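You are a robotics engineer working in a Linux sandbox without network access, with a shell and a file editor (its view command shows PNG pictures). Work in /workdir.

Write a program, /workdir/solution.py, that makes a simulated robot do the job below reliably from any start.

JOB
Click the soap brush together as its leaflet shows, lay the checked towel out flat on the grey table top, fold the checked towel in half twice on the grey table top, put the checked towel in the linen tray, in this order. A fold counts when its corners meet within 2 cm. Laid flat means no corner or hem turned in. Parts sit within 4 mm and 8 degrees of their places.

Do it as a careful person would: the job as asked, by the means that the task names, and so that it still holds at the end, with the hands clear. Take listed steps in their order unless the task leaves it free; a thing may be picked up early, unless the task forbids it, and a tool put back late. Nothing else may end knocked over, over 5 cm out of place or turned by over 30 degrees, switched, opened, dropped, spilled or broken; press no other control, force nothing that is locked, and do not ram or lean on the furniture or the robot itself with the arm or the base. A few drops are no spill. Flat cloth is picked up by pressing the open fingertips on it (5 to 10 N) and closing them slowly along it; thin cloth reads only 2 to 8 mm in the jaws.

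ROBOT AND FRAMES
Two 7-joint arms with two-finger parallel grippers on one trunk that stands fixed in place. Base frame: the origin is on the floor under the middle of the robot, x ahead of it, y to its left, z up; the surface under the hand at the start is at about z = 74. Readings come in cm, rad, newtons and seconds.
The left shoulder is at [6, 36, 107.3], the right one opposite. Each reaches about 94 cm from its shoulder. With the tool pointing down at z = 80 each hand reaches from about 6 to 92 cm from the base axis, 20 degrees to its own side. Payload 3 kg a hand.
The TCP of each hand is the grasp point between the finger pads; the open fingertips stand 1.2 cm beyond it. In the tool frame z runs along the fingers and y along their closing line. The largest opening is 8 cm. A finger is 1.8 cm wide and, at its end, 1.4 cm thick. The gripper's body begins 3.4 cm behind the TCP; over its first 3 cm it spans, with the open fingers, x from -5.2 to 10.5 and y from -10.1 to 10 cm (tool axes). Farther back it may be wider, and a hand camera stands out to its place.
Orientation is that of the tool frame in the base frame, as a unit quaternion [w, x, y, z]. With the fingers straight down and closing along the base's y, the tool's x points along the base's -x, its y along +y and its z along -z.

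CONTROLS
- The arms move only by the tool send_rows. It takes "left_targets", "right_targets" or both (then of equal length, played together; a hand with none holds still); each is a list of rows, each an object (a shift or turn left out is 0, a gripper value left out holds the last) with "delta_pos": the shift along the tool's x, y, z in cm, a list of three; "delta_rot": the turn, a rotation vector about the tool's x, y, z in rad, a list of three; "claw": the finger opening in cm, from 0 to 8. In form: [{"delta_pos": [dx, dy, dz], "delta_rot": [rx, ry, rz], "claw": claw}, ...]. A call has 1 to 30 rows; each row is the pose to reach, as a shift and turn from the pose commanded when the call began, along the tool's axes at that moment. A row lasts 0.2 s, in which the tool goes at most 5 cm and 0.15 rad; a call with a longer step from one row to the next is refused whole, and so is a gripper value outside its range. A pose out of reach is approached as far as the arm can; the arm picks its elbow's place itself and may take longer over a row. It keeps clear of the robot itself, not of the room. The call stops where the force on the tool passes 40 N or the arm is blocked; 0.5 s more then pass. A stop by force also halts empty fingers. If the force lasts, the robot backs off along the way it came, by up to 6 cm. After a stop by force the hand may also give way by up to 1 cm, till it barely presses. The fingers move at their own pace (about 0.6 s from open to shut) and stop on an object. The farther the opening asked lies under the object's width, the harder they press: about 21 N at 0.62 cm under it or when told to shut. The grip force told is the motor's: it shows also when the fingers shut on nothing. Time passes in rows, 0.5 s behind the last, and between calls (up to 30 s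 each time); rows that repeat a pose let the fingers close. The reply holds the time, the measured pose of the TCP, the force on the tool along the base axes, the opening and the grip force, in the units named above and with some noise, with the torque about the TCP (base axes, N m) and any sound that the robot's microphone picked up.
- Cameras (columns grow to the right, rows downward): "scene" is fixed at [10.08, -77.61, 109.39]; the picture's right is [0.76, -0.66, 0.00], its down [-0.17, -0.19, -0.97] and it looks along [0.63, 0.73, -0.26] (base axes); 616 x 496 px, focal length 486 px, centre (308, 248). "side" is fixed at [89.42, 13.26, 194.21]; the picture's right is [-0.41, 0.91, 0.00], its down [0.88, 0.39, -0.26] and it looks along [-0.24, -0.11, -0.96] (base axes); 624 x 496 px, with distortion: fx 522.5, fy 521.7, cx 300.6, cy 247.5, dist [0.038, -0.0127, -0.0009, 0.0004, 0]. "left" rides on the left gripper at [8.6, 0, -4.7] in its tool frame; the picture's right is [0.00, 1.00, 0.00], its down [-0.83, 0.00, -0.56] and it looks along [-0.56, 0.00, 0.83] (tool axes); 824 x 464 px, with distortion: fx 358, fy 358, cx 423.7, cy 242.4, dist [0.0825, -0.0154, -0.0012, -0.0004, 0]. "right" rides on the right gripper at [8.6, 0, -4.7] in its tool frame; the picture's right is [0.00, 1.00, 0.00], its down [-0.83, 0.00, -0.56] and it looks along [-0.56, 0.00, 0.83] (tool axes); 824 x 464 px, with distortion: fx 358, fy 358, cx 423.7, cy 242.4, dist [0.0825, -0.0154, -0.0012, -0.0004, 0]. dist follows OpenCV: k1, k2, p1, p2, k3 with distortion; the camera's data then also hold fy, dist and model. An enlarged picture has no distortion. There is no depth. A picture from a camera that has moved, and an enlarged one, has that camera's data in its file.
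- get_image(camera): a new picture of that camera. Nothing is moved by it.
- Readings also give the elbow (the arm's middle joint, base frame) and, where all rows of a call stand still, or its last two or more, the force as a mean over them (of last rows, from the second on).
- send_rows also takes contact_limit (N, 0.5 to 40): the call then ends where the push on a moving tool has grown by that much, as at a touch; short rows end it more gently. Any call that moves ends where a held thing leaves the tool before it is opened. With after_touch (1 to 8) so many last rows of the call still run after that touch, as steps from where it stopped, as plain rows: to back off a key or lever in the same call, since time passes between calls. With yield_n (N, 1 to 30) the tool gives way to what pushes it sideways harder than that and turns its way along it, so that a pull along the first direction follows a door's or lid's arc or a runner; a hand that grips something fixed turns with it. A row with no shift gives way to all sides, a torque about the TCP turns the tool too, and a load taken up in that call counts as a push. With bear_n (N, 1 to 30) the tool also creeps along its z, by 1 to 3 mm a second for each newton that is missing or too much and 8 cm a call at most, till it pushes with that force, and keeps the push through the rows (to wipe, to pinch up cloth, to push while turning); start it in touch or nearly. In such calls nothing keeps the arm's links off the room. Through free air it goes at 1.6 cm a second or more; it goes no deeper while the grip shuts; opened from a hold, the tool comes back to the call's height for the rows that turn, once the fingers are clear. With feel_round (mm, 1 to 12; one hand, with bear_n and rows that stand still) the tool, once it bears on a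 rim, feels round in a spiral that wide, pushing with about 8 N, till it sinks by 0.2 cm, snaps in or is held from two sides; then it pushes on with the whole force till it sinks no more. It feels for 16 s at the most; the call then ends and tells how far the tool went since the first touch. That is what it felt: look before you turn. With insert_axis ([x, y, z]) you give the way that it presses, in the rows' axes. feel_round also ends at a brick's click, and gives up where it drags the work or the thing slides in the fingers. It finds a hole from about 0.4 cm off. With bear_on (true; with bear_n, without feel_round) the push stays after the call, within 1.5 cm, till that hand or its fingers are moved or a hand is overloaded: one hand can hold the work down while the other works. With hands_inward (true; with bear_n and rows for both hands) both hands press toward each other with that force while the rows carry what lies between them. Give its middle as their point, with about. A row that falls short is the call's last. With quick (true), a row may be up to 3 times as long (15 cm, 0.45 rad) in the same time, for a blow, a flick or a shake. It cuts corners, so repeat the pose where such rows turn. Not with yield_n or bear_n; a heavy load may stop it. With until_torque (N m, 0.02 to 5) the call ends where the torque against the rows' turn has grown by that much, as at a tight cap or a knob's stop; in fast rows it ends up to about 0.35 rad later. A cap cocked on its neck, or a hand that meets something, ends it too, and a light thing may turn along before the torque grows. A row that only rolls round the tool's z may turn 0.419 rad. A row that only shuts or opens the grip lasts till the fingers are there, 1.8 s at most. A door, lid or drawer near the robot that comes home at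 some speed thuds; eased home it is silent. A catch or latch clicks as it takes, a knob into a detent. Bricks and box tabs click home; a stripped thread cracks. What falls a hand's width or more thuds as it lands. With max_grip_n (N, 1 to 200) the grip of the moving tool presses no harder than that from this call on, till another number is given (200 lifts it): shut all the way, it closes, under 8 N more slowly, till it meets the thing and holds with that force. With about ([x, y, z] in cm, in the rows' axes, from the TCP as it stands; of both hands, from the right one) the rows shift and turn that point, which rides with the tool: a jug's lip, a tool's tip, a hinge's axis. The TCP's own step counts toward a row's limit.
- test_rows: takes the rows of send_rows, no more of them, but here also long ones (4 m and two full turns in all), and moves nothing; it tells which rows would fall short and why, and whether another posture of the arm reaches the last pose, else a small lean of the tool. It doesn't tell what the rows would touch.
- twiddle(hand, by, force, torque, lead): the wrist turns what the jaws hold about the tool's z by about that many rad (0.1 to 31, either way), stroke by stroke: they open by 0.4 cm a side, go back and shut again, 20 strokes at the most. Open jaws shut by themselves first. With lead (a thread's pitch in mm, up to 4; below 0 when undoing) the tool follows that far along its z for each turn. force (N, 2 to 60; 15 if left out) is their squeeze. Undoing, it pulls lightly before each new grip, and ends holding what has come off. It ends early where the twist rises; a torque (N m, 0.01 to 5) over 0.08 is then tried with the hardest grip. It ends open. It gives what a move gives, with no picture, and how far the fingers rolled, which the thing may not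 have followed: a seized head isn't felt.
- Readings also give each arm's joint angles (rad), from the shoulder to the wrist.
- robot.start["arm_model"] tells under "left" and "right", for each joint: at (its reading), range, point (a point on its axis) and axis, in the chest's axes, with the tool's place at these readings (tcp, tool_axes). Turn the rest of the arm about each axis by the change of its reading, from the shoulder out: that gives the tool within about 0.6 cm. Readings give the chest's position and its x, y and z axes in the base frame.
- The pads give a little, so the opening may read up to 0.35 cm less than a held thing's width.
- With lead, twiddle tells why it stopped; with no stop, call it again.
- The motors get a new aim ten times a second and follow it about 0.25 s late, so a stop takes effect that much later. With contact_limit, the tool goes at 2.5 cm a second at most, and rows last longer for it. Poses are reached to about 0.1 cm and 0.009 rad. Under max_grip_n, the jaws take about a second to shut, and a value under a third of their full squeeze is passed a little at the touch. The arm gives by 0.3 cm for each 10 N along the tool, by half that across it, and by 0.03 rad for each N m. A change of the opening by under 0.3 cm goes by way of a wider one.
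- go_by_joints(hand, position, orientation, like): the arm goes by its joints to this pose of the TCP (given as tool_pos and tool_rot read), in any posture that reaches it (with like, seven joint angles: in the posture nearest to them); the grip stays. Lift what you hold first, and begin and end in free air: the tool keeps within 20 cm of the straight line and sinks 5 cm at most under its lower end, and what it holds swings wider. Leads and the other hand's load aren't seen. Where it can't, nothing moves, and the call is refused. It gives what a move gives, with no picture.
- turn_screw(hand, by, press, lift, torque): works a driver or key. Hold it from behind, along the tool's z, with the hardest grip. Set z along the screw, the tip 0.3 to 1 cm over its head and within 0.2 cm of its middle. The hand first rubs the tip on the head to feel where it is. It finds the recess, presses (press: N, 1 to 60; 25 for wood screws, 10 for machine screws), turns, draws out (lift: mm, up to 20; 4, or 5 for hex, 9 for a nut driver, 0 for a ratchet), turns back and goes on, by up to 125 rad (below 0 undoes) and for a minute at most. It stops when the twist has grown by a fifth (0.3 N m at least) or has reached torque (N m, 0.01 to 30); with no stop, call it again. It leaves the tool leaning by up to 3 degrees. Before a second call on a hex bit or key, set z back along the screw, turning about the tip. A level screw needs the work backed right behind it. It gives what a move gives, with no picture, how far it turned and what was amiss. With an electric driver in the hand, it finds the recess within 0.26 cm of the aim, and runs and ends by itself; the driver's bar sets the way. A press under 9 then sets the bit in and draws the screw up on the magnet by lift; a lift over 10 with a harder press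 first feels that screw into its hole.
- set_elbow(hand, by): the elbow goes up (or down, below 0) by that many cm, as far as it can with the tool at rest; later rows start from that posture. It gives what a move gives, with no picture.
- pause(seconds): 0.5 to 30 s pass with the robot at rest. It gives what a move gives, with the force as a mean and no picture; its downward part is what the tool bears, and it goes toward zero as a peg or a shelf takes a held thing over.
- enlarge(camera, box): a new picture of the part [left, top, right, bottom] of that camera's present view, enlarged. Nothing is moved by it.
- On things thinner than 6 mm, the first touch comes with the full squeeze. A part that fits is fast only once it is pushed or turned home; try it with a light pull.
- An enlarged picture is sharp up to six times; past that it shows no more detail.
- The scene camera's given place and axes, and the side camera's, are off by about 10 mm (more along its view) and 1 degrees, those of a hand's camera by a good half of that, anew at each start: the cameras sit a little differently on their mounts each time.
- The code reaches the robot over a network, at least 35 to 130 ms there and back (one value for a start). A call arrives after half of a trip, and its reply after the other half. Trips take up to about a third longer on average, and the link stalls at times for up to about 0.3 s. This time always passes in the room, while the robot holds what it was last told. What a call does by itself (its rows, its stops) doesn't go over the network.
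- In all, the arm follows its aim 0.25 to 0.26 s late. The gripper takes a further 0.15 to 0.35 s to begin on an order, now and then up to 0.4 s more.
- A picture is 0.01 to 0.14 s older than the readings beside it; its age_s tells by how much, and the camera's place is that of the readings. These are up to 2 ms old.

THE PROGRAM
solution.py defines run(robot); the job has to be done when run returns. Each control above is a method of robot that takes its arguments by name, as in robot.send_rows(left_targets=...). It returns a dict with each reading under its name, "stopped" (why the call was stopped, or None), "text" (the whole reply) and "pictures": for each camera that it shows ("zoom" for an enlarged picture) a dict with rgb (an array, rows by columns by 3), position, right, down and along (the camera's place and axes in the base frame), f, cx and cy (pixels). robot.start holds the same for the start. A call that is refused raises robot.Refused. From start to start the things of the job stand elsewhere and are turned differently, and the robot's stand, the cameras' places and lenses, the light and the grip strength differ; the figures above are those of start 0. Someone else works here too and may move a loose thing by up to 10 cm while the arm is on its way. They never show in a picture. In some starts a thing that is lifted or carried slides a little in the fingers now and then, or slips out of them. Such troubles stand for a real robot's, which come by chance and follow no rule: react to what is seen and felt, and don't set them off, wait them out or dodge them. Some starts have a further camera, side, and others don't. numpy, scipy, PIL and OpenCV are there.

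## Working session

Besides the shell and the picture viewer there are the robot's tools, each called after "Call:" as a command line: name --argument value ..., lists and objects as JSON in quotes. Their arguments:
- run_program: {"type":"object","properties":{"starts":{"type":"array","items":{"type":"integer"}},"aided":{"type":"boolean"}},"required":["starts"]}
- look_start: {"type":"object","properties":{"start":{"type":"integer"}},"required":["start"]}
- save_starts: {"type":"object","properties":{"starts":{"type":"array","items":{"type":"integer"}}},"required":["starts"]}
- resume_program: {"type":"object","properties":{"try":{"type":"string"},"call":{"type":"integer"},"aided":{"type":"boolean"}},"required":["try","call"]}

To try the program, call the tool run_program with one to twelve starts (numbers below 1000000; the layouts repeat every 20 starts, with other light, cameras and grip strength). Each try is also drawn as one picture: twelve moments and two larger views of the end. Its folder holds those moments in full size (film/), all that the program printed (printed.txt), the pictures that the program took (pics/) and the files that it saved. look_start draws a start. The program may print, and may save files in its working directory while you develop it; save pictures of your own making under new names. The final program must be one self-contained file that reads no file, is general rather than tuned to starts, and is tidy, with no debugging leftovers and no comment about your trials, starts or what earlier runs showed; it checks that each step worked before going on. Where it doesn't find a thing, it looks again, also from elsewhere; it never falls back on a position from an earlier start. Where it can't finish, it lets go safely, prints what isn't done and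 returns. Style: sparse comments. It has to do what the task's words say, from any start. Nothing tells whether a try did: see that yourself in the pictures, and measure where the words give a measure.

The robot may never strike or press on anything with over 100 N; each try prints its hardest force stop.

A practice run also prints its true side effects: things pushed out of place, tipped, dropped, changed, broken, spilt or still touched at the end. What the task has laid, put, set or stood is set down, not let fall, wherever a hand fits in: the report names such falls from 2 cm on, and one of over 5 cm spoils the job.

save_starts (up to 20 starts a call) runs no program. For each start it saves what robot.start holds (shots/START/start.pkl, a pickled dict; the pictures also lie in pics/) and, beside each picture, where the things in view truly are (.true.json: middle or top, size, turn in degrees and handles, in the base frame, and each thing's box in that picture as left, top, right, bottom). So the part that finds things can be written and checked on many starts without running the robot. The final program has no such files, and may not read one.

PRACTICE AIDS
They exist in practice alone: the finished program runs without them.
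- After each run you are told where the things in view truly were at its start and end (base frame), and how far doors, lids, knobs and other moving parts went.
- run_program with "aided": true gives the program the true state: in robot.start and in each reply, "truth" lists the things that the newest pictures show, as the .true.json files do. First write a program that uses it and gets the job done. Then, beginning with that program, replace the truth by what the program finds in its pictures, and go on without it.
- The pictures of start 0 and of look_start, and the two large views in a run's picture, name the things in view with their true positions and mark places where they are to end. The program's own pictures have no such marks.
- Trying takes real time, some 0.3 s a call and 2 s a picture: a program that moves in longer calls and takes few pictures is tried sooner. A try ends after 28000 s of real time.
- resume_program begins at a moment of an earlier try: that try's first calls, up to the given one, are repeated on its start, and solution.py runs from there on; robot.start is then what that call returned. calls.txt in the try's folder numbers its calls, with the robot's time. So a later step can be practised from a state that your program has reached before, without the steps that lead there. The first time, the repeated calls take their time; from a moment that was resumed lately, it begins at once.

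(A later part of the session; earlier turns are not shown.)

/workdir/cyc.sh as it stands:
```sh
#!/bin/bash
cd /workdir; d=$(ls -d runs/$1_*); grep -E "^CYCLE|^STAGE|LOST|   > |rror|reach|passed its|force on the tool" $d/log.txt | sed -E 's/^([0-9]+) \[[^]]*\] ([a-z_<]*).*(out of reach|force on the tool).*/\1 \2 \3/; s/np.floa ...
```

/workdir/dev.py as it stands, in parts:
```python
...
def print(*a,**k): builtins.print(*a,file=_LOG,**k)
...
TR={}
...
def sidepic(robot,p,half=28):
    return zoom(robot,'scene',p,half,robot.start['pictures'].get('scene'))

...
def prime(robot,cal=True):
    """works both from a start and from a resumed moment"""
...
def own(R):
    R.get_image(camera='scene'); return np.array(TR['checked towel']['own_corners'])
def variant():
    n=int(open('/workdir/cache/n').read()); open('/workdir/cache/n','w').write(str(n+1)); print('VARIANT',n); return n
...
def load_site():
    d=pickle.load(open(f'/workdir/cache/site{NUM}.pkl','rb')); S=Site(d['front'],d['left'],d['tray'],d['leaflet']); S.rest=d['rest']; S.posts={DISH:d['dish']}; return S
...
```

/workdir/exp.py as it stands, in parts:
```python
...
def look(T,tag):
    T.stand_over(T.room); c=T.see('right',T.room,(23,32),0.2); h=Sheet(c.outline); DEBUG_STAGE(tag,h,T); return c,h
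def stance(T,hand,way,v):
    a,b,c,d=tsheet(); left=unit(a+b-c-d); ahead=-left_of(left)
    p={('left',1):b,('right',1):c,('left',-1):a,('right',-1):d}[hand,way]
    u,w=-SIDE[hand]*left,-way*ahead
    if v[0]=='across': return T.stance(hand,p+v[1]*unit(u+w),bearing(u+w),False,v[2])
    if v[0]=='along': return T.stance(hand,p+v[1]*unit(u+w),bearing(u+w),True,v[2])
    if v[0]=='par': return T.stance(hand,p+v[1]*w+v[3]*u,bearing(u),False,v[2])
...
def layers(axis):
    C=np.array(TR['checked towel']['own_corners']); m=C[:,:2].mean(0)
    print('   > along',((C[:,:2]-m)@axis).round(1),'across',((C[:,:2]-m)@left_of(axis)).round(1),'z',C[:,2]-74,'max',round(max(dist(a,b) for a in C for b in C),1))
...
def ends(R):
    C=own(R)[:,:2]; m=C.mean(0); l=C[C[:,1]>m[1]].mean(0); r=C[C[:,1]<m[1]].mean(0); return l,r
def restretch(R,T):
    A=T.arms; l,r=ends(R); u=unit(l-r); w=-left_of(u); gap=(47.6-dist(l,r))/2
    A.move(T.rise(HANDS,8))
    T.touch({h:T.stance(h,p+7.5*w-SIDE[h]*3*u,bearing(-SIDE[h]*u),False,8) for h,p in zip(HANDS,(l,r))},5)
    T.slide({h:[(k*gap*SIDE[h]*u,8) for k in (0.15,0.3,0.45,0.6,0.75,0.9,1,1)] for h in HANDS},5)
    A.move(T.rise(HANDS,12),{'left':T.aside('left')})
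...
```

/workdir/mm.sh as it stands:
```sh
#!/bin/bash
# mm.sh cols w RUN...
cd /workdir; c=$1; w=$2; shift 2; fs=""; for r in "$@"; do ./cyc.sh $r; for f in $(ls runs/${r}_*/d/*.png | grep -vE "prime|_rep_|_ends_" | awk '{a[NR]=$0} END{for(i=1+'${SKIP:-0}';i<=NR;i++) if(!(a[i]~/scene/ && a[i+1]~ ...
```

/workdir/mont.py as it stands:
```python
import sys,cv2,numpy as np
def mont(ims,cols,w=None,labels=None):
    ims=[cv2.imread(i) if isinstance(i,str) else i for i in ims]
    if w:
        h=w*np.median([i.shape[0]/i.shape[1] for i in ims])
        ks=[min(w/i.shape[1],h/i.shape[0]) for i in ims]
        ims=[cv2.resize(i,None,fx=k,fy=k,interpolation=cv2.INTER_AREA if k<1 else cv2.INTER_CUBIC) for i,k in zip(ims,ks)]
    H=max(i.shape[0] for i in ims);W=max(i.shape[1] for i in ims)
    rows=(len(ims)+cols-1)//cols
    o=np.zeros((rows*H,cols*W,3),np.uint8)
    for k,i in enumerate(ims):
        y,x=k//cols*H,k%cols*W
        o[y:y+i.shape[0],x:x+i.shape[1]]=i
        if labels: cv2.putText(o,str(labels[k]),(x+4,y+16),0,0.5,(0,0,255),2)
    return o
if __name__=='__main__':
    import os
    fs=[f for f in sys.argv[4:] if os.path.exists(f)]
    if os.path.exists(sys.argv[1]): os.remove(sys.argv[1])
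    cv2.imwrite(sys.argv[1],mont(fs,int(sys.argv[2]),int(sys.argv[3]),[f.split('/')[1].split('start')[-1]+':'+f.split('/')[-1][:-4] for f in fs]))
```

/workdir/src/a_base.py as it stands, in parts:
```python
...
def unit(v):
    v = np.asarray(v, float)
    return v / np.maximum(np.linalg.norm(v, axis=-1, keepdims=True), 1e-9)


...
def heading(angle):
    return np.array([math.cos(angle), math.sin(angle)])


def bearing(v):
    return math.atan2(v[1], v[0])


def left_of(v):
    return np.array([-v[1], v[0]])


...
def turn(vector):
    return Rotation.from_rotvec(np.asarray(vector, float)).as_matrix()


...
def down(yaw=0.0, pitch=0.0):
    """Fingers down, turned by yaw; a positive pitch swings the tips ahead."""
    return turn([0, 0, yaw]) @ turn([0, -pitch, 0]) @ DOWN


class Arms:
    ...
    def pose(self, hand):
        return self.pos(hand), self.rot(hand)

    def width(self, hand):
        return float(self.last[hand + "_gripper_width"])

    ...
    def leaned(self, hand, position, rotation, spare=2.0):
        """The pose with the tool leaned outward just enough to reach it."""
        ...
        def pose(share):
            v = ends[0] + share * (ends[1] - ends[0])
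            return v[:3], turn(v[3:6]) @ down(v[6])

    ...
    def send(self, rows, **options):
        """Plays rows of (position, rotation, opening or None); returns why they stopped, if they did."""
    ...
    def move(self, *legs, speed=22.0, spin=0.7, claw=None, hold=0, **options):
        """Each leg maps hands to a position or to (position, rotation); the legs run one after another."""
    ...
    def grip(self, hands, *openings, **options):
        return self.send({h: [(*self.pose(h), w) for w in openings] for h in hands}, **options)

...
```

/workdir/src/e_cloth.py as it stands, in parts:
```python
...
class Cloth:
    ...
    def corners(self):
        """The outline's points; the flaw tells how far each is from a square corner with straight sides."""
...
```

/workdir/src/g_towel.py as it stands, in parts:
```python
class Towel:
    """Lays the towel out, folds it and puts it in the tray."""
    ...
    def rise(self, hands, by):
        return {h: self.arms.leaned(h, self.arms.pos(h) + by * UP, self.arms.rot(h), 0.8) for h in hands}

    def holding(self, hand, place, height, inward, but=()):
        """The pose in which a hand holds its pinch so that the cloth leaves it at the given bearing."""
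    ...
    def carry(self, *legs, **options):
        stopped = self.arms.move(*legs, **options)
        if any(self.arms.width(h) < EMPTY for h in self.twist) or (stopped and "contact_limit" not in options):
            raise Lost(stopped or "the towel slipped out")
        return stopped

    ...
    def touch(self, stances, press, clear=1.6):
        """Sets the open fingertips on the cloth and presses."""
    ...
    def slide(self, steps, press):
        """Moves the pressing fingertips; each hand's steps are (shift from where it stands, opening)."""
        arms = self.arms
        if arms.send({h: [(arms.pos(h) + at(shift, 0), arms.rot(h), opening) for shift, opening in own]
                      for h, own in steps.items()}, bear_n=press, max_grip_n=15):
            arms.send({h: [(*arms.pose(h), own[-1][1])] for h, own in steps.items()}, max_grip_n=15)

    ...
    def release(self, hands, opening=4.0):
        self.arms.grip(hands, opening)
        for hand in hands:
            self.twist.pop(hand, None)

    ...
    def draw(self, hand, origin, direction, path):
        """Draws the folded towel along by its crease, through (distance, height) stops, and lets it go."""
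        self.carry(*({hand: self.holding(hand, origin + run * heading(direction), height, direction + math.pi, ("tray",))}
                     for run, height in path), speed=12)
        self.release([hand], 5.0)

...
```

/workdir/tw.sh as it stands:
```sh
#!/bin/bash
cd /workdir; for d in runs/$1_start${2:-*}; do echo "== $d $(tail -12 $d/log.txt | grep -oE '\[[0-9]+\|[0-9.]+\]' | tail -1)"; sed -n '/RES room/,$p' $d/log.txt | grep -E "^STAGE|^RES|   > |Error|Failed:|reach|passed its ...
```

Call:
resume_program --try "043_start24" --call 193 --aided true

```text
start 24: the program ran to its end; ended at 534 s after 117 calls; force stops 0; side effects: none; picture: runs/074_start24/film.png
truly, at the start (base frame, cm): brush dish middle [63.4, 21.5, 75.0], turned 88.0 degrees; bristle head middle [53.5, 21.7, 76.1], turned -37.0 degrees; brush seal middle [78.5, 33.4, 74.9], turned -71.0 degrees; soap chamber middle [78.4, 17.1, 76.2], turned 43.0 degrees; push top middle [54.0, 32.2, 74.9], turned -134.0 degrees; checked towel middle [63.7, -10.8, 75.8], its own corners [[57.9, 0.2, 74.1], [67.0, -5.0, 74.1], [70.3, -6.8, 74.5], [52.8, -26.2, 74.3]], 25% lying open; grey table top top [77.7, -4.8, 74.0], turned -90.0 degrees; linen tray top [78.8, -36.9, 74.6], turned -101.0 degrees; ring rest middle [78.5, 33.4, 74.3], turned -71.0 degrees; linen tray middle [78.8, -36.9, 75.4], turned -101.0 degrees
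truly, at the end (base frame, cm): brush dish middle [65.4, 38.4, 75.0], turned 91.0 degrees; bristle head middle [65.3, 38.3, 76.9], turned -31.0 degrees; brush seal middle [65.4, 38.3, 77.9], turned -77.0 degrees; soap chamber middle [65.3, 38.3, 80.4], turned 38.0 degrees; push top middle [65.3, 38.3, 82.9], turned -128.0 degrees; checked towel middle [64.5, 3.3, 74.2], its own corners [[56.4, 27.3, 74.1], [57.0, 26.5, 74.1], [57.2, -21.0, 74.6], [55.1, -18.3, 74.1]], 50% lying open; grey table top top [77.7, -4.8, 74.0], turned -90.0 degrees; linen tray top [78.8, -36.9, 74.6], turned -101.0 degrees
```

```bash
cd /workdir && SKIP=0 ./mm.sh 4 480 074
```

```text
STAGE a @007 mid[-1. -0.] L[47.2 47. ] W[17. 16.9] r0.7 b0.3 a0.516 open 0.5 PAIRS [ 0.7 -0.1] [ 0.6 -0.2];
C 0 [3.8] 10 len 47.6;[0.21, 0.2, 0.2];
C 9.4 [3.8, 7] 10 len 46.1;[0.23, 0.32, 0.32, 0.32];
C -9.4 [5.3] 10 len 46.4;[1.18, 1.11, 1.11];
C 4.7 [3.8] 6 len 45.6;[0.01, 0.01, 0.01];
C -4.7 [4.5] 14 len 46.3;[0.24, 0.23, 0.23];
C 1.2 [5.3] 10 len 46.2;[0.37, 0.37, 0.37];STAGE b @117 mid[-1. 1.] L[48.3 48.1] W[16.6 17. ] r1.4 b1.6 a0.514 open 0.5 PAIRS [ 0.6 -0.8] [ 2.1 -2.7];
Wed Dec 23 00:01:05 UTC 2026
```

View /workdir/v/a.jpg

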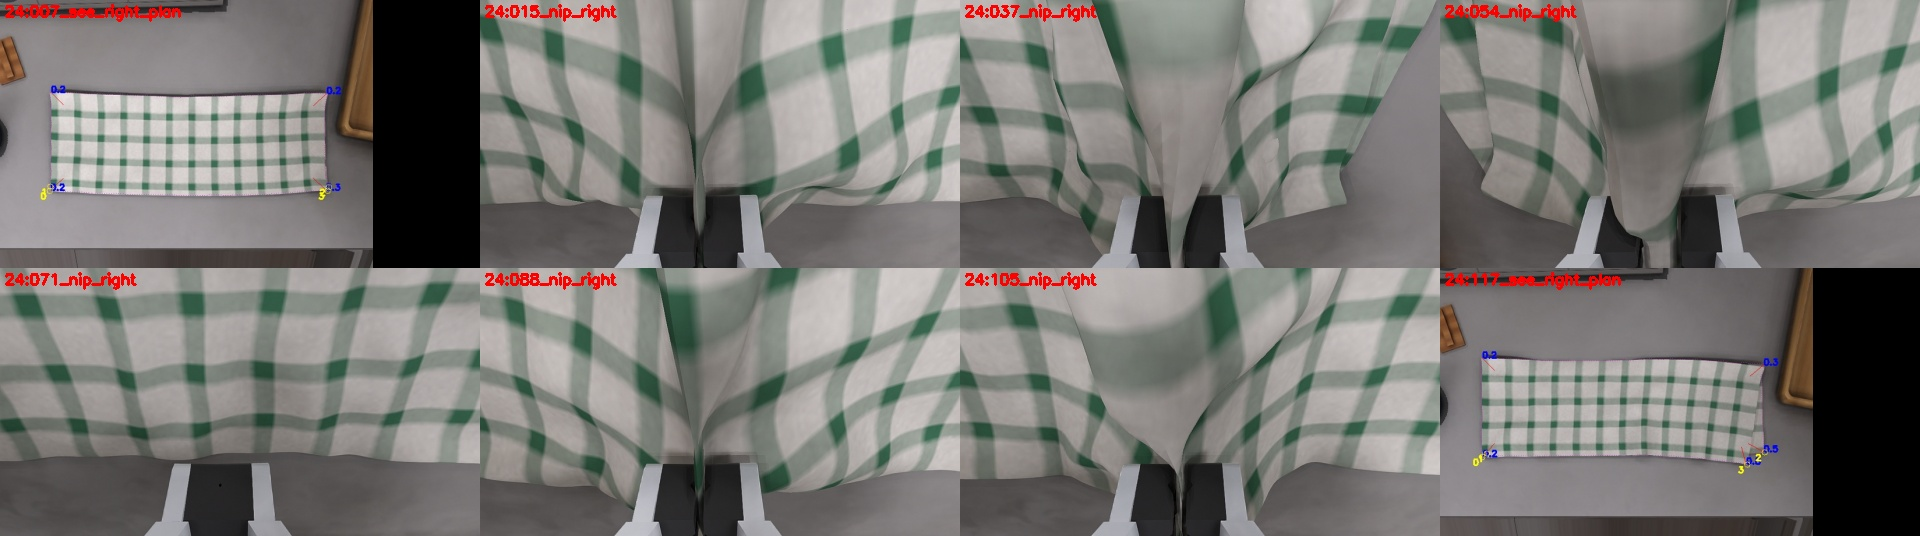

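```bash
cd /workdir && cat >> exp.py <<'EOF'
def midfold(R,T,strip,op,press,x=-0.5):
    A=T.arms; hand,inward="right",bearing(strip.left); C0=own(R)
    s=T.stance(hand,strip.middle+x*strip.ahead,inward,True,op,math.pi-inward); T.touch({hand:s},press,2.2)
    T.slide({hand:[((0,0),w) for w in (op,0,0)]},press); w=A.width(hand)
    A.move(T.rise([hand],0.8),claw={hand:0},hold=2,max_grip_n=40); T.twist[hand]=s[2]; print('   > w',w,A.width(hand),'moved',((own(R)-C0)[:,:2]@strip.left).round(1))
    brink=np.array([T.site.front,T.room[1]-3])
    T.carry(T.rise([hand],22),{hand:T.holding(hand,brink-[4,0],24,math.pi)},speed=15,hold=2); sidepic(R,A.pos(hand)-11*UP,16)
    T.draw(hand,brink,0.0,[(-4,13),(6,7),(18,4),(24.5,2)]); look(T,'b'); layers(heading(0))
def endscoop(R,T,strip,op,out,roll,press):
    A=T.arms; hand,back="right",strip.left; inward=bearing(back); C0=own(R); end=strip.corners[2:].mean(0)
    p,r,tw,_=T.stance(hand,end+(op/2-out)*back,inward,True,op,-inward)
    r=turn(at(left_of(back),0)*-roll)@r; s=(p,r,tw,op); T.touch({hand:s},press,2.2)
    ws=np.arange(op-0.45,1.5,-0.45); n=len(ws)
    T.slide({hand:[(0.225*min(k,n)*back,ws[min(k,n-1)]*(k<n+1)) for k in range(n+3)]},press); w=A.width(hand)
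    A.move(T.rise([hand],0.8),claw={hand:0},hold=2,max_grip_n=16); T.twist[hand]=tw; print('   > w',w,A.width(hand),'moved',((own(R)-C0)[:,:2]@strip.left).round(1))
    T.carry({hand:T.holding(hand,end+8*back,8,inward)}); R.enlarge(camera='right',box=[174,140,674,464])
    return end
def zfold(R,T,strip,end):
    A=T.arms; hand="right"; back=strip.left; brink=np.array([T.site.front,T.room[1]-3])
    T.carry(*({hand:T.holding(hand,*s)} for s in [(end+22*back,28,bearing(back)),(end+26*back,48,bearing(back)),(brink-[4,0],48,0)]),speed=15,hold=3)
    sidepic(R,A.pos(hand)-23*UP,27)
    T.carry(*({hand:T.holding(hand,brink+[a,0],z,0)} for a,z in [(-4,14),(8,8),(24,10),(30,18),(30,26)]),speed=14); sidepic(R,at(brink+[16,0],84),20)
    C=np.array(TR['checked towel']['own_corners']); tip=C[C[:,2]<80,:2].mean(0); print('   > tip',tip-brink,C)
    T.carry(*({hand:T.holding(hand,tip+[a,0],z,0)} for a,z in [(24,20),(16,14),(8,6),(4.3,2)]),speed=12); T.release([hand],5)
    look(T,'b'); layers(heading(0))
EOF
cat > solution.py <<'EOF'
exec(open('/workdir/dev.py').read()); exec(open('/workdir/exp.py').read())
@guarded
def run(robot):
    v=variant(); R,A,E=prime(robot); T=Towel(A,E,load_site())
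    c,h=look(T,'a'); print('CYCLE',v)
    if v<3: midfold(R,T,h,*[(8,10),(8,22),(8,4)][v])
    else: zfold(R,T,h,endscoop(R,T,h,5.5,0.5,0.04,8))
EOF
echo 0 > cache/n; sed -i 's/_ends_/_ends_|_midfold_sc|_endscoop_sc/' mm.sh; sed -i "s/n=f\"d\/{s.n:03d}_{who\[-1\] if who else 'run'}_/n=f\"d\/{s.n:03d}_{('rep' if who[0]=='own' else who[-1]) if who else 'run'}_/" dev.py
```

```text
(no output)
```

Call:
resume_program --try "043_start24" --call 193 --aided true

```text
start 24: the program ran to its end; ended at 374 s after 22 calls; force stops 0; side effects: none; picture: runs/075_start24/film.png
truly, at the start (base frame, cm): brush dish middle [63.4, 21.5, 75.0], turned 88.0 degrees; bristle head middle [53.5, 21.7, 76.1], turned -37.0 degrees; brush seal middle [78.5, 33.4, 74.9], turned -71.0 degrees; soap chamber middle [78.4, 17.1, 76.2], turned 43.0 degrees; push top middle [54.0, 32.2, 74.9], turned -134.0 degrees; checked towel middle [63.7, -10.8, 75.8], its own corners [[57.9, 0.2, 74.1], [67.0, -5.0, 74.1], [70.3, -6.8, 74.5], [52.8, -26.2, 74.3]], 25% lying open; grey table top top [77.7, -4.8, 74.0], turned -90.0 degrees; linen tray top [78.8, -36.9, 74.6], turned -101.0 degrees; ring rest middle [78.5, 33.4, 74.3], turned -71.0 degrees; linen tray middle [78.8, -36.9, 75.4], turned -101.0 degrees
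truly, at the end (base frame, cm): brush dish middle [65.4, 38.4, 75.0], turned 91.0 degrees; bristle head middle [65.3, 38.3, 76.9], turned -31.0 degrees; brush seal middle [65.4, 38.3, 77.9], turned -77.0 degrees; soap chamber middle [65.3, 38.3, 80.4], turned 38.0 degrees; push top middle [65.3, 38.3, 82.9], turned -128.0 degrees; checked towel middle [63.1, -0.6, 75.1], its own corners [[51.3, -9.3, 74.4], [51.5, -8.8, 74.2], [51.7, -8.8, 74.1], [63.1, -5.6, 74.1]], 24% lying open; grey table top top [77.7, -4.8, 74.0], turned -90.0 degrees; linen tray top [78.8, -36.9, 74.6], turned -101.0 degrees
```

Call:
resume_program --try "043_start24" --call 193 --aided true

```text
start 24: the program ran to its end; ended at 374 s after 22 calls; force stops 0; side effects: none; picture: runs/076_start24/film.png
truly, at the start (base frame, cm): brush dish middle [63.4, 21.5, 75.0], turned 88.0 degrees; bristle head middle [53.5, 21.7, 76.1], turned -37.0 degrees; brush seal middle [78.5, 33.4, 74.9], turned -71.0 degrees; soap chamber middle [78.4, 17.1, 76.2], turned 43.0 degrees; push top middle [54.0, 32.2, 74.9], turned -134.0 degrees; checked towel middle [63.7, -10.8, 75.8], its own corners [[57.9, 0.2, 74.1], [67.0, -5.0, 74.1], [70.3, -6.8, 74.5], [52.8, -26.2, 74.3]], 25% lying open; grey table top top [77.7, -4.8, 74.0], turned -90.0 degrees; linen tray top [78.8, -36.9, 74.6], turned -101.0 degrees; ring rest middle [78.5, 33.4, 74.3], turned -71.0 degrees; linen tray middle [78.8, -36.9, 75.4], turned -101.0 degrees
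truly, at the end (base frame, cm): brush dish middle [65.4, 38.4, 75.0], turned 91.0 degrees; bristle head middle [65.3, 38.3, 76.9], turned -31.0 degrees; brush seal middle [65.4, 38.3, 77.9], turned -77.0 degrees; soap chamber middle [65.3, 38.3, 80.4], turned 38.0 degrees; push top middle [65.3, 38.3, 82.9], turned -128.0 degrees; checked towel middle [63.1, -1.0, 74.5], its own corners [[51.3, -8.4, 74.6], [51.5, -8.0, 74.4], [52.3, -10.0, 74.1], [52.8, -10.1, 74.1]], 26% lying open; grey table top top [77.7, -4.8, 74.0], turned -90.0 degrees; linen tray top [78.8, -36.9, 74.6], turned -101.0 degrees
```

Call:
resume_program --try "043_start24" --call 193 --aided true

```text
start 24: the program ran to its end; ended at 374 s after 22 calls; force stops 0; side effects: none; picture: runs/077_start24/film.png
truly, at the start (base frame, cm): brush dish middle [63.4, 21.5, 75.0], turned 88.0 degrees; bristle head middle [53.5, 21.7, 76.1], turned -37.0 degrees; brush seal middle [78.5, 33.4, 74.9], turned -71.0 degrees; soap chamber middle [78.4, 17.1, 76.2], turned 43.0 degrees; push top middle [54.0, 32.2, 74.9], turned -134.0 degrees; checked towel middle [63.7, -10.8, 75.8], its own corners [[57.9, 0.2, 74.1], [67.0, -5.0, 74.1], [70.3, -6.8, 74.5], [52.8, -26.2, 74.3]], 25% lying open; grey table top top [77.7, -4.8, 74.0], turned -90.0 degrees; linen tray top [78.8, -36.9, 74.6], turned -101.0 degrees; ring rest middle [78.5, 33.4, 74.3], turned -71.0 degrees; linen tray middle [78.8, -36.9, 75.4], turned -101.0 degrees
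truly, at the end (base frame, cm): brush dish middle [65.4, 38.4, 75.0], turned 91.0 degrees; bristle head middle [65.3, 38.3, 76.9], turned -31.0 degrees; brush seal middle [65.4, 38.3, 77.9], turned -77.0 degrees; soap chamber middle [65.3, 38.3, 80.4], turned 38.0 degrees; push top middle [65.3, 38.3, 82.9], turned -128.0 degrees; checked towel middle [62.7, -0.8, 74.9], its own corners [[51.3, -9.7, 74.2], [51.4, -9.2, 74.1], [51.2, -7.1, 74.1], [52.1, -7.0, 74.1]], 24% lying open; grey table top top [77.7, -4.8, 74.0], turned -90.0 degrees; linen tray top [78.8, -36.9, 74.6], turned -101.0 degrees
```

Call:
resume_program --try "043_start24" --call 193 --aided true

```text
start 24: the program ran to its end; ended at 345 s after 8 calls; force stops 0; side effects: none; picture: runs/078_start24/film.png
truly, at the start (base frame, cm): brush dish middle [63.4, 21.5, 75.0], turned 88.0 degrees; bristle head middle [53.5, 21.7, 76.1], turned -37.0 degrees; brush seal middle [78.5, 33.4, 74.9], turned -71.0 degrees; soap chamber middle [78.4, 17.1, 76.2], turned 43.0 degrees; push top middle [54.0, 32.2, 74.9], turned -134.0 degrees; checked towel middle [63.7, -10.8, 75.8], its own corners [[57.9, 0.2, 74.1], [67.0, -5.0, 74.1], [70.3, -6.8, 74.5], [52.8, -26.2, 74.3]], 25% lying open; grey table top top [77.7, -4.8, 74.0], turned -90.0 degrees; linen tray top [78.8, -36.9, 74.6], turned -101.0 degrees; ring rest middle [78.5, 33.4, 74.3], turned -71.0 degrees; linen tray middle [78.8, -36.9, 75.4], turned -101.0 degrees
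truly, at the end (base frame, cm): brush dish middle [65.4, 38.4, 75.0], turned 91.0 degrees; bristle head middle [65.3, 38.3, 76.9], turned -31.0 degrees; brush seal middle [65.4, 38.3, 77.9], turned -77.0 degrees; soap chamber middle [65.3, 38.3, 80.4], turned 38.0 degrees; push top middle [65.3, 38.3, 82.9], turned -128.0 degrees; checked towel middle [63.8, 2.1, 74.3], its own corners [[56.1, 26.0, 74.2], [56.8, 25.9, 74.1], [56.7, -21.7, 74.6], [56.1, -21.5, 74.7]], 50% lying open; grey table top top [77.7, -4.8, 74.0], turned -90.0 degrees; linen tray top [78.8, -36.9, 74.6], turned -101.0 degrees
```

```bash
cd /workdir && sed -i 's/ if(!(a\[i\]~\/scene\/ && a\[i+1\]~\/scene\/))//' mm.sh; SKIP=1 ./mm.sh 5 390 075 076 077 078 | sed 's/STAGE a.*//'
```

```text
C 0;w 0.42 0.42 moved [-3. -3. 4. 4.5];STAGE b @022 mid[-3. -3.] L[24.1 24. ] W[16.3 16.7] r0.9 b1.1 a0.255 open 0.24;along [-3.1 -2.9 -2.7 8.7] across [-1.2 -0.7 -0.7 2.5] z [0.4 0.2 0.1 0.1] max 12.4;

C 1;w 1.46 0.41 moved [-3.3 -3.3 3.6 3.6];STAGE b @022 mid[-3. -3.] L[23.9 23.4] W[17.9 16.8] r1.3 b1.7 a0.263 open 0.26 SPREAD 2.5 [ 0.7 0.5 -0.3 -0.8];along [-0.7 -0.5 0.3 0.8] across [ 0.7 1.1 -0.9 -1. ] z [0.6 0.4 0.1 0.1] max 2.5;

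C 2;w 1.06 0.41 moved [-2.8 -2.7 3.6 4.3];STAGE b @022 mid[-3. -3.] L[23.2 23.5] W[16.1 16.7] r0.5 b0.7 a0.248 open 0.24 SPREAD 2.8 [-0.3 -0.1 -0.2 0.7];along [-0.2 -0.1 -0.3 0.6] across [-1.4 -0.9 1.2 1.2] z [0.2 0.1 0.1 0.1] max 2.8;

C 3;TypeError: cannot unpack non-iterable NoneType object;
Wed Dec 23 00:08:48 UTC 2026
```

View /workdir/v/a.jpg

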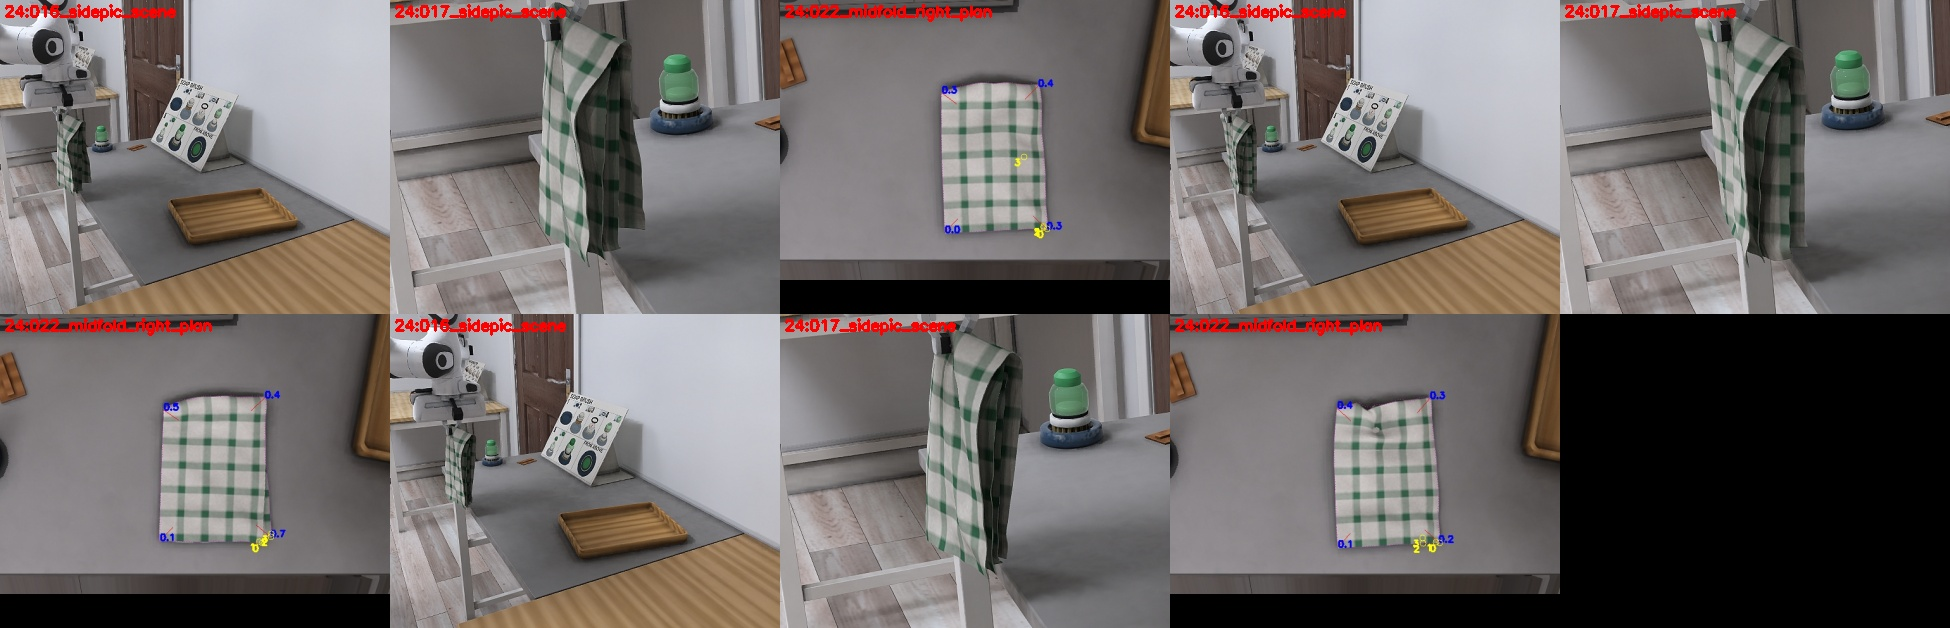

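```bash
cd /workdir && grep -E "SPREAD|along" runs/0[3456]*/log.txt | sed -E 's/runs\///; s/\/log.txt//' | tr -s ' ' | cut -c1-190 | awk '!s[substr($0,5)]++' | head -50
```

```text
037_start20:PINCH ('along', 2.4, 2.2) 6 ('m', 15) 2.2s | z75.39 tq-0.03 w0.0>0.0/17 MISS 
037_start20:PINCH ('along', 2.4, 2.2) 6 ('m', 200) 2.1s | z75.40 tq-0.04 w0.01>0.01/17 MISS 
037_start20:PINCH ('along', 2.4, 2.2) 14 ('m', 200) 1.1s | z75.39 tq-0.01 w0.01>0.01/16 MISS 
037_start20:PINCH ('along', 2.8, 3.0) 6 ('m', 15) 3.7s | z75.38 tq-0.04 w0.22>0.22/14 ok 
037_start20:PINCH ('along', 2.8, 3.0) 6 ('m', 200) 5.5s | z75.38 tq-0.05 w0.24>0.24/8 ok 
037_start20:PINCH ('along', 2.8, 3.0) 14 ('m', 200) 5.5s | z75.37 tq-0.10 w0.28>0.27/6 ok 
038_start20:CYCLE -1 {'left': ('across', 2.0, 3.5), 'right': ('along', 2.9, 3.2)} (1.5, 0, 5)
038_start20:CYCLE 1 {'left': ('along', 2.9, 3.2), 'right': ('across', 2.0, 3.5)} (1.5, 0, 5)
038_start20:CYCLE -1 {'left': ('across', 2.0, 3.5), 'right': ('along', 2.9, 3.2)} (3, 0, 5)
039_start20: > along [-0.1 0.6 0.4 -0.8] across [ 0.3 -0. -0.6 0.3] z [0.5 0.4 0.2 0.1] max 1.5
039_start20: > along [ 0.9 2.2 -0.2 -2.8] across [ 0.2 -0.6 0.7 -0.2] z [2. 0.8 0.7 0.7] max 5.0
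040_start20: > along [-0.7 0.6 -0. 0.2] across [ 0.4 -0.1 0.6 -0.9] z [1. 1.1 0.9 0.7] max 1.6
041_start20: > along [-1. 5.3 1.5 -5.8] across [ 0.1 -2.5 5. -2.6] z [2.4 0.9 1.1 0.7] max 11.1
042_start20: > along [-0.9 1.2 0. -0.4] across [ 1.9 -0.7 -0.4 -0.8] z [2.6 1.2 0.8 0.7] max 3.6
043_start24:STAGE -1 @203 mid[-3. -3.] L[25.4 24.4] W[17.7 16.9] r1.1 b1.6 a0.275 open 0.27 SPREAD 3.0 [-0.8 -0.8 2. -0.4]
043_start24:STAGE -1 @228 mid[-1. 2.] L[16.2 14.9] W[13.9 13. ] r2.0 b2.3 a0.125 open 0.12 SPREAD 6.5 [-0.9 -1.8 -0.2 2.9]
056_start24:STAGE b @020 mid[-3. -3.] L[24.1 24.2] W[17. 16.9] r0.6 b0.2 a0.265 open 0.26 SPREAD 2.0 [ 0.8 0.6 -0.2 -1.2]
056_start24: > along [ 0.8 0.6 -0.2 -1.2] across [ 0.2 -0.4 -0.3 0.4] z [0.2 0.1 0.1 0.2] max 2.0
057_start24:STAGE a @006 mid[-3. -3.] L[24.1 24.2] W[17. 16.8] r0.6 b0.2 a0.264 open 0.26 SPREAD 2.0 [ 0.8 0.6 -0.2 -1.2]
057_start24:STAGE t @022 mid[ 14. -40.] L[22.7 22.8] W[17. 17.1] r0.7 b0.9 a0.251 open 0.25 SPREAD 4.9 [-3.1 0.2 1.1 1.7]
057_start24: > along [ 3.2 -0.3 -1.1 -1.7] across [ 0.9 -1.8 0.4 0.4] z [0.7 0.7 0.7 0.8] max 4.9
058_start24:STAGE a @006 mid[-3. -3.] L[24.1 24.2] W[17. 16.9] r0.6 b0.2 a0.264 open 0.26 SPREAD 2.0 [ 0.8 0.6 -0.2 -1.2]
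058_start24:STAGE t @022 mid[ 15. -39.] L[22.6 20.3] W[17.1 17.2] r1.2 b1.3 a0.232 open 0.23 SPREAD 3.4 [-1.3 -0.4 0.5 1.2]
058_start24: > along [ 1.3 0.4 -0.4 -1.3] across [ 0.3 0.2 1.4 -1.9] z [0.8 1.1 0.7 0.7] max 3.4
059_start24:STAGE t @022 mid[ 16. -40.] L[22.2 20.3] W[17.1 16.5] r0.8 b0.7 a0.227 open 0.23 SPREAD 2.0 [-0.9 -0. -0. 0.9]
059_start24: > along [ 0.9 0. 0. -1. ] across [ 0.3 0.3 -0.2 -0.4] z [1. 1.1 0.7 0.9] max 2.0
060_start24:STAGE t @020 mid[ 12. -40.] L[23.1 23.3] W[16.8 16.8] r1.1 b0.4 a0.253 open 0.25 SPREAD 2.3 [-1. -0.5 0.3 1.2]
060_start24: > along [ 1. 0.5 -0.3 -1.2] across [ 0.3 -0.6 -0.1 0.4] z [0.7 0.7 0.7 0.8] max 2.3
061_start24:STAGE t @019 mid[ 13. -39.] L[23.8 24. ] W[17.1 16.7] r0.4 b0.5 a0.260 open 0.26 SPREAD 0.9 [-0. -0.1 0. 0.1]
061_start24: > along [-0. 0.1 0. -0.1] across [-0.5 0.2 0. 0.3] z [1.1 1. 0.8 0.7] max 0.9
062_start24:STAGE t @019 mid[ 13. -39.] L[24.4 23.8] W[17.2 16.9] r0.5 b0.5 a0.265 open 0.26 SPREAD 2.2 [ 1.2 0.4 -0.6 -1. ]
062_start24: > along [-1.2 -0.4 0.6 1. ] across [-0.5 0.6 -0.1 -0. ] z [0.7 0.7 0.8 0.7] max 2.2
063_start41:STAGE -1 @224 mid[-3. -3.] L[25.7 23.3] W[17. 15.8] r2.4 b3.3 a0.248 open 0.25 SPREAD 5.1 [ 0.3 -0.2 1.9 -2. ]
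```

```bash
cd /workdir && cat >> exp.py <<'EOF'
def rolled(T,hand,place,z,yaw,direction,roll):
    r=turn(at(left_of(heading(direction)),0)*roll)@down(yaw); pt=at(place,74+z)
    r=T.arms.leaned(hand,pt-TIP*r[:,2],r,1.2)[1]; return pt-TIP*r[:,2],r
def midgrab(R,T,strip,op,press,x=-0.5,y=0,grip=40):
    A=T.arms; hand,inward="right",bearing(strip.left); C0=own(R)
    s=T.stance(hand,strip.middle+x*strip.ahead+y*strip.left,inward,True,op,-inward); T.touch({hand:s},press,2.2)
    T.slide({hand:[((0,0),w) for w in (op,0,0)]},press); w=A.width(hand)
    A.move(T.rise([hand],0.8),claw={hand:0},hold=2,max_grip_n=grip); T.twist[hand]=s[2]; print('   > w',w,A.width(hand),'moved',((own(R)-C0)[:,:2]@strip.left).round(1))
    T.carry(T.rise([hand],22),speed=15)
LAND={'A':(math.pi,[(32,22,0),(29,17,0.2),(20,11,0.7),(8,8,1.0),(6.5,2,0)]),
      'A0':(math.pi,[(32,22,0),(29,17,0),(20,10,0),(9,5,0),(6.5,2,0)]),
      'B':(0,[(-9,22,0),(-9,7,0),(6,6,0),(18,4,0),(24.5,2,0)]),
      'C':(0,[(-9,22,0),(-9,9,0.5),(4,8,0.9),(22,8,0.9),(24.5,2,0)])}
def land(R,T,name,pic=False):
    A=T.arms; hand='right'; d,path=LAND[name]; brink=np.array([T.site.front,T.room[1]-3])
    P=[{hand:rolled(T,hand,brink+[a,0],z,T.twist[hand],d,r)} for a,z,r in path]
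    T.carry(P[0],speed=15,hold=4)
    if pic: sidepic(R,A.pos(hand)-11*UP,16)
    T.carry(*P[1:],speed=12); own(R); print('CYCLE',name); layers(heading(d))
def relift(T,name):
    A=T.arms; d=LAND[name][0]; b=-at(heading(d),0); p=A.pos('right')
    T.carry({'right':p+4*b+9*UP},{'right':p+14*b+18*UP},{'right':p+17*b+21*UP},speed=15)
EOF
cat > solution.py <<'EOF'
exec(open('/workdir/dev.py').read()); exec(open('/workdir/exp.py').read())
@guarded
def run(robot):
    v=variant(); R,A,E=prime(robot); T=Towel(A,E,load_site())
    c,h=look(T,'a'); print('CYCLE',v)
    midgrab(R,T,h,8,10,x=[-0.5,-1.5][v])
    names=[['A','B','A0','C','A','B'],['B','A','C','A0','B','A']][v]
    for i,n in enumerate(names):
        land(R,T,n,i<2)
        if i<5: relift(T,n)
    T.release(['right'],5); look(T,'b')
EOF
echo 0 > cache/n; sed -i "s/return zoom(robot,'scene',p,half,robot.start\['pictures'\].get('scene'))/return zoom(robot,'scene',p,half,robot.r.get_image(camera='scene')['pictures']['scene'])/" dev.py
```

```text
(no output)
```

Call:
resume_program --try "043_start24" --call 193 --aided true

```text
start 24: the program ran to its end; ended at 433 s after 46 calls; force stops 0; side effects: none; picture: runs/079_start24/film.png
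truly, at the start (base frame, cm): brush dish middle [63.4, 21.5, 75.0], turned 88.0 degrees; bristle head middle [53.5, 21.7, 76.1], turned -37.0 degrees; brush seal middle [78.5, 33.4, 74.9], turned -71.0 degrees; soap chamber middle [78.4, 17.1, 76.2], turned 43.0 degrees; push top middle [54.0, 32.2, 74.9], turned -134.0 degrees; checked towel middle [63.7, -10.8, 75.8], its own corners [[57.9, 0.2, 74.1], [67.0, -5.0, 74.1], [70.3, -6.8, 74.5], [52.8, -26.2, 74.3]], 25% lying open; grey table top top [77.7, -4.8, 74.0], turned -90.0 degrees; linen tray top [78.8, -36.9, 74.6], turned -101.0 degrees; ring rest middle [78.5, 33.4, 74.3], turned -71.0 degrees; linen tray middle [78.8, -36.9, 75.4], turned -101.0 degrees
truly, at the end (base frame, cm): brush dish middle [65.4, 38.4, 75.0], turned 91.0 degrees; bristle head middle [65.3, 38.3, 76.9], turned -31.0 degrees; brush seal middle [65.4, 38.3, 77.9], turned -77.0 degrees; soap chamber middle [65.3, 38.3, 80.4], turned 38.0 degrees; push top middle [65.3, 38.3, 82.9], turned -128.0 degrees; checked towel middle [62.4, -1.0, 74.5], its own corners [[51.6, 7.0, 74.1], [51.3, 6.2, 74.4], [47.8, 3.2, 75.1], [50.9, 3.2, 74.7]], 27% lying open; grey table top top [77.7, -4.8, 74.0], turned -90.0 degrees; linen tray top [78.8, -36.9, 74.6], turned -101.0 degrees
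```

Call:
resume_program --try "043_start24" --call 193 --aided true

```text
start 24: the program ran to its end; ended at 433 s after 46 calls; force stops 0; side effects: none; picture: runs/080_start24/film.png
truly, at the start (base frame, cm): brush dish middle [63.4, 21.5, 75.0], turned 88.0 degrees; bristle head middle [53.5, 21.7, 76.1], turned -37.0 degrees; brush seal middle [78.5, 33.4, 74.9], turned -71.0 degrees; soap chamber middle [78.4, 17.1, 76.2], turned 43.0 degrees; push top middle [54.0, 32.2, 74.9], turned -134.0 degrees; checked towel middle [63.7, -10.8, 75.8], its own corners [[57.9, 0.2, 74.1], [67.0, -5.0, 74.1], [70.3, -6.8, 74.5], [52.8, -26.2, 74.3]], 25% lying open; grey table top top [77.7, -4.8, 74.0], turned -90.0 degrees; linen tray top [78.8, -36.9, 74.6], turned -101.0 degrees; ring rest middle [78.5, 33.4, 74.3], turned -71.0 degrees; linen tray middle [78.8, -36.9, 75.4], turned -101.0 degrees
truly, at the end (base frame, cm): brush dish middle [65.4, 38.4, 75.0], turned 91.0 degrees; bristle head middle [65.3, 38.3, 76.9], turned -31.0 degrees; brush seal middle [65.4, 38.3, 77.9], turned -77.0 degrees; soap chamber middle [65.3, 38.3, 80.4], turned 38.0 degrees; push top middle [65.3, 38.3, 82.9], turned -128.0 degrees; checked towel middle [61.8, -0.7, 74.9], its own corners [[72.9, 2.5, 75.1], [72.1, 8.5, 74.2], [69.3, 6.5, 74.1], [70.9, 7.7, 74.3]], 24% lying open; grey table top top [77.7, -4.8, 74.0], turned -90.0 degrees; linen tray top [78.8, -36.9, 74.6], turned -101.0 degrees
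```

```bash
cd /workdir && SKIP=1 ./mm.sh 3 500 079 080 | sed 's/STAGE a.*//'
```

```text
C 0;w 0.34 0.34 moved [-3. -2.9 3.8 4.3];
C A;along [-2.6 -2.3 3.3 1.7] across [-0.6 -0.2 -0.1 0.9] z [0.2 0.1 0.3 0.3] max 5.9;
C B;along [ 1. 1. -2.6 0.8] across [ 1.8 1.2 -1.9 -1.2] z [0.1 0.3 0.8 0.7] max 5.1;
C A0;along [-0.4 -0.3 -0.1 0.9] across [-1.9 -1.5 1.4 2.1] z [0.2 0.1 0.6 0.6] max 4.2;
C C;along [ 1.1 1.1 -2.7 0.4] across [ 2.2 1.9 -1.9 -2.1] z [0.1 0.4 1.5 0.8] max 5.8;
C A;along [-3.3 -3.2 3.9 2.4] across [-1.7 -1.3 0.8 2.2] z [0.2 0.1 0.1 0.2] max 7.6;
C B;along [ 1.2 1. -2.6 0.5] across [ 2.1 1.3 -1.7 -1.7] z [0.1 0.4 1.1 0.7] max 5.5;STAGE b @044 mid[-4. -4.] L[27.2 26.4] W[16.4 16.6] r2.5 b3.3 a0.270 open 0.27 SPREAD 5.5 [ 1.3 0.9 -2.7 0.4];

C 1;w 0.34 0.3 moved [-3.2 -3.1 3.3 3.4];
C B;along [ 1.7 0.8 -2.9 0.5] across [ 1.3 0.2 -1.8 0.2] z [0.1 0.2 0.8 0.5] max 5.6;
C A;along [-0.8 -1.1 1.5 0.3] across [-1.2 0. 1. 0.1] z [0.1 0.1 0.1 0.2] max 3.2;
C C;along [ 0.7 1.1 -2.8 0.9] across [-3.4 2.5 -0.3 1.3] z [0.1 0.1 0.9 0.6] max 5.9;
C A0;along [-1.2 -0.9 2.2 -0. ] across [ 3.4 -2. -0.4 -1.2] z [1.3 0.2 0.1 0.2] max 5.5;
C B;along [ 1.2 0.6 -2.8 0.9] across [-3.6 1.9 -0.2 1.8] z [0.1 0.1 0.7 0.3] max 5.5;
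C A;along [-1.6 -0.8 2. 0.4] across [ 3.8 -2.2 -0.2 -1.4] z [1.2 0.2 0.1 0.3] max 6.1;STAGE b @044 mid[-4. -3.] L[23.5 23.6] W[16.8 16.8] r1.3 b1.9 a0.250 open 0.24 SPREAD 6.1 [ 1.1 1.1 -2. -0.2];
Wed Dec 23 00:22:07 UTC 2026
```

View /workdir/v/a.jpg

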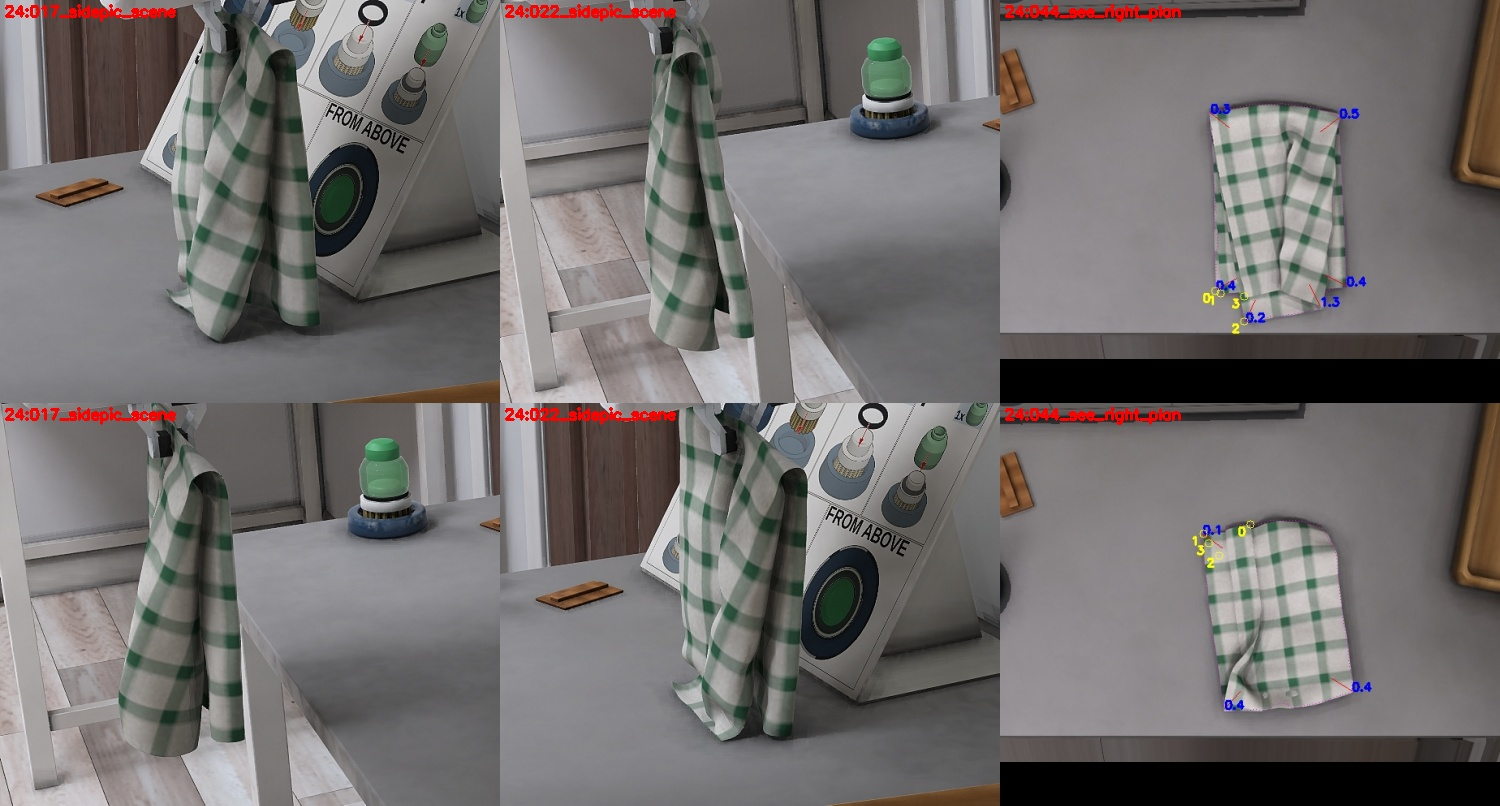

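```bash
cd /workdir && cat >> exp.py <<'EOF'
def section(R,T,off,op,press,step,x=1.1):
    A=T.arms; hand='right'; l,r=ends(R); u=unit(l-r); w=-left_of(u); print('CYCLE',off,op,press,step)
    s=T.stance(hand,(l+r)/2+x*w+off*u,bearing(u),True,op); T.touch({hand:s},press,2.2); ws=[]
    for a,b in ((op,op/2),(op/2,1.5),(1.5,0)):
        A.send({hand:[(*A.pose(hand),v) for v in [*np.arange(a-step,b+0.3,-step),b]]},bear_n=press,max_grip_n=30); ws.append(A.width(hand))
        R.enlarge(camera='right',box=[284,230,564,464])
    p=A.pos(hand); A.go(hand,p+4*UP,speed=12); ws.append(A.width(hand)); print('   >',ws); R.enlarge(camera='right',box=[284,230,564,464])
    A.go(hand,p+1*UP,speed=12); A.grip([hand],4); restretch(R,T)
EOF
cat > solution.py <<'EOF'
exec(open('/workdir/dev.py').read()); exec(open('/workdir/exp.py').read())
@guarded
def run(robot):
    v=variant(); R,A,E=prime(robot); T=Towel(A,E,load_site())
    for a in [(0,5,8,0.5),(9.4,8,8,0.5),(-9.4,6.4,8,0.5),(-3.5,4,8,0.5)]: section(R,T,*a)
EOF
echo 0 > cache/n
```

```text
(no output)
```

Call:
resume_program --try "043_start24" --call 193 --aided true

```text
start 24: the program ran to its end; ended at 449 s after 87 calls; force stops 0; side effects: none; picture: runs/081_start24/film.png
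truly, at the start (base frame, cm): brush dish middle [63.4, 21.5, 75.0], turned 88.0 degrees; bristle head middle [53.5, 21.7, 76.1], turned -37.0 degrees; brush seal middle [78.5, 33.4, 74.9], turned -71.0 degrees; soap chamber middle [78.4, 17.1, 76.2], turned 43.0 degrees; push top middle [54.0, 32.2, 74.9], turned -134.0 degrees; checked towel middle [63.7, -10.8, 75.8], its own corners [[57.9, 0.2, 74.1], [67.0, -5.0, 74.1], [70.3, -6.8, 74.5], [52.8, -26.2, 74.3]], 25% lying open; grey table top top [77.7, -4.8, 74.0], turned -90.0 degrees; linen tray top [78.8, -36.9, 74.6], turned -101.0 degrees; ring rest middle [78.5, 33.4, 74.3], turned -71.0 degrees; linen tray middle [78.8, -36.9, 75.4], turned -101.0 degrees
truly, at the end (base frame, cm): brush dish middle [65.4, 38.4, 75.0], turned 91.0 degrees; bristle head middle [65.3, 38.3, 76.9], turned -31.0 degrees; brush seal middle [65.4, 38.3, 77.9], turned -77.0 degrees; soap chamber middle [65.3, 38.3, 80.4], turned 38.0 degrees; push top middle [65.3, 38.3, 82.9], turned -128.0 degrees; checked towel middle [57.9, 1.2, 74.2], its own corners [[47.6, 24.0, 74.1], [51.4, 25.5, 74.1], [50.9, -22.2, 74.4], [48.9, -21.8, 74.5]], 53% lying open; grey table top top [77.7, -4.8, 74.0], turned -90.0 degrees; linen tray top [78.8, -36.9, 74.6], turned -101.0 degrees; linen tray middle [78.8, -36.9, 75.4], turned -101.0 degrees
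```

```bash
cd /workdir && SKIP=0 ./mm.sh 4 400 081
```

```text
C 0 5 8 0.5;[2.41, 1.5, 0.22, 0.22];
C 9.4 8 8 0.5;[3.91, 1.51, 0.35, 0.35];
C -9.4 6.4 8 0.5;[3.19, 1.52, 1.1, 0.41];
C -3.5 4 8 0.5;[1.93, 1.47, 0.24, 0.24];
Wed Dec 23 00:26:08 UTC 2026
```

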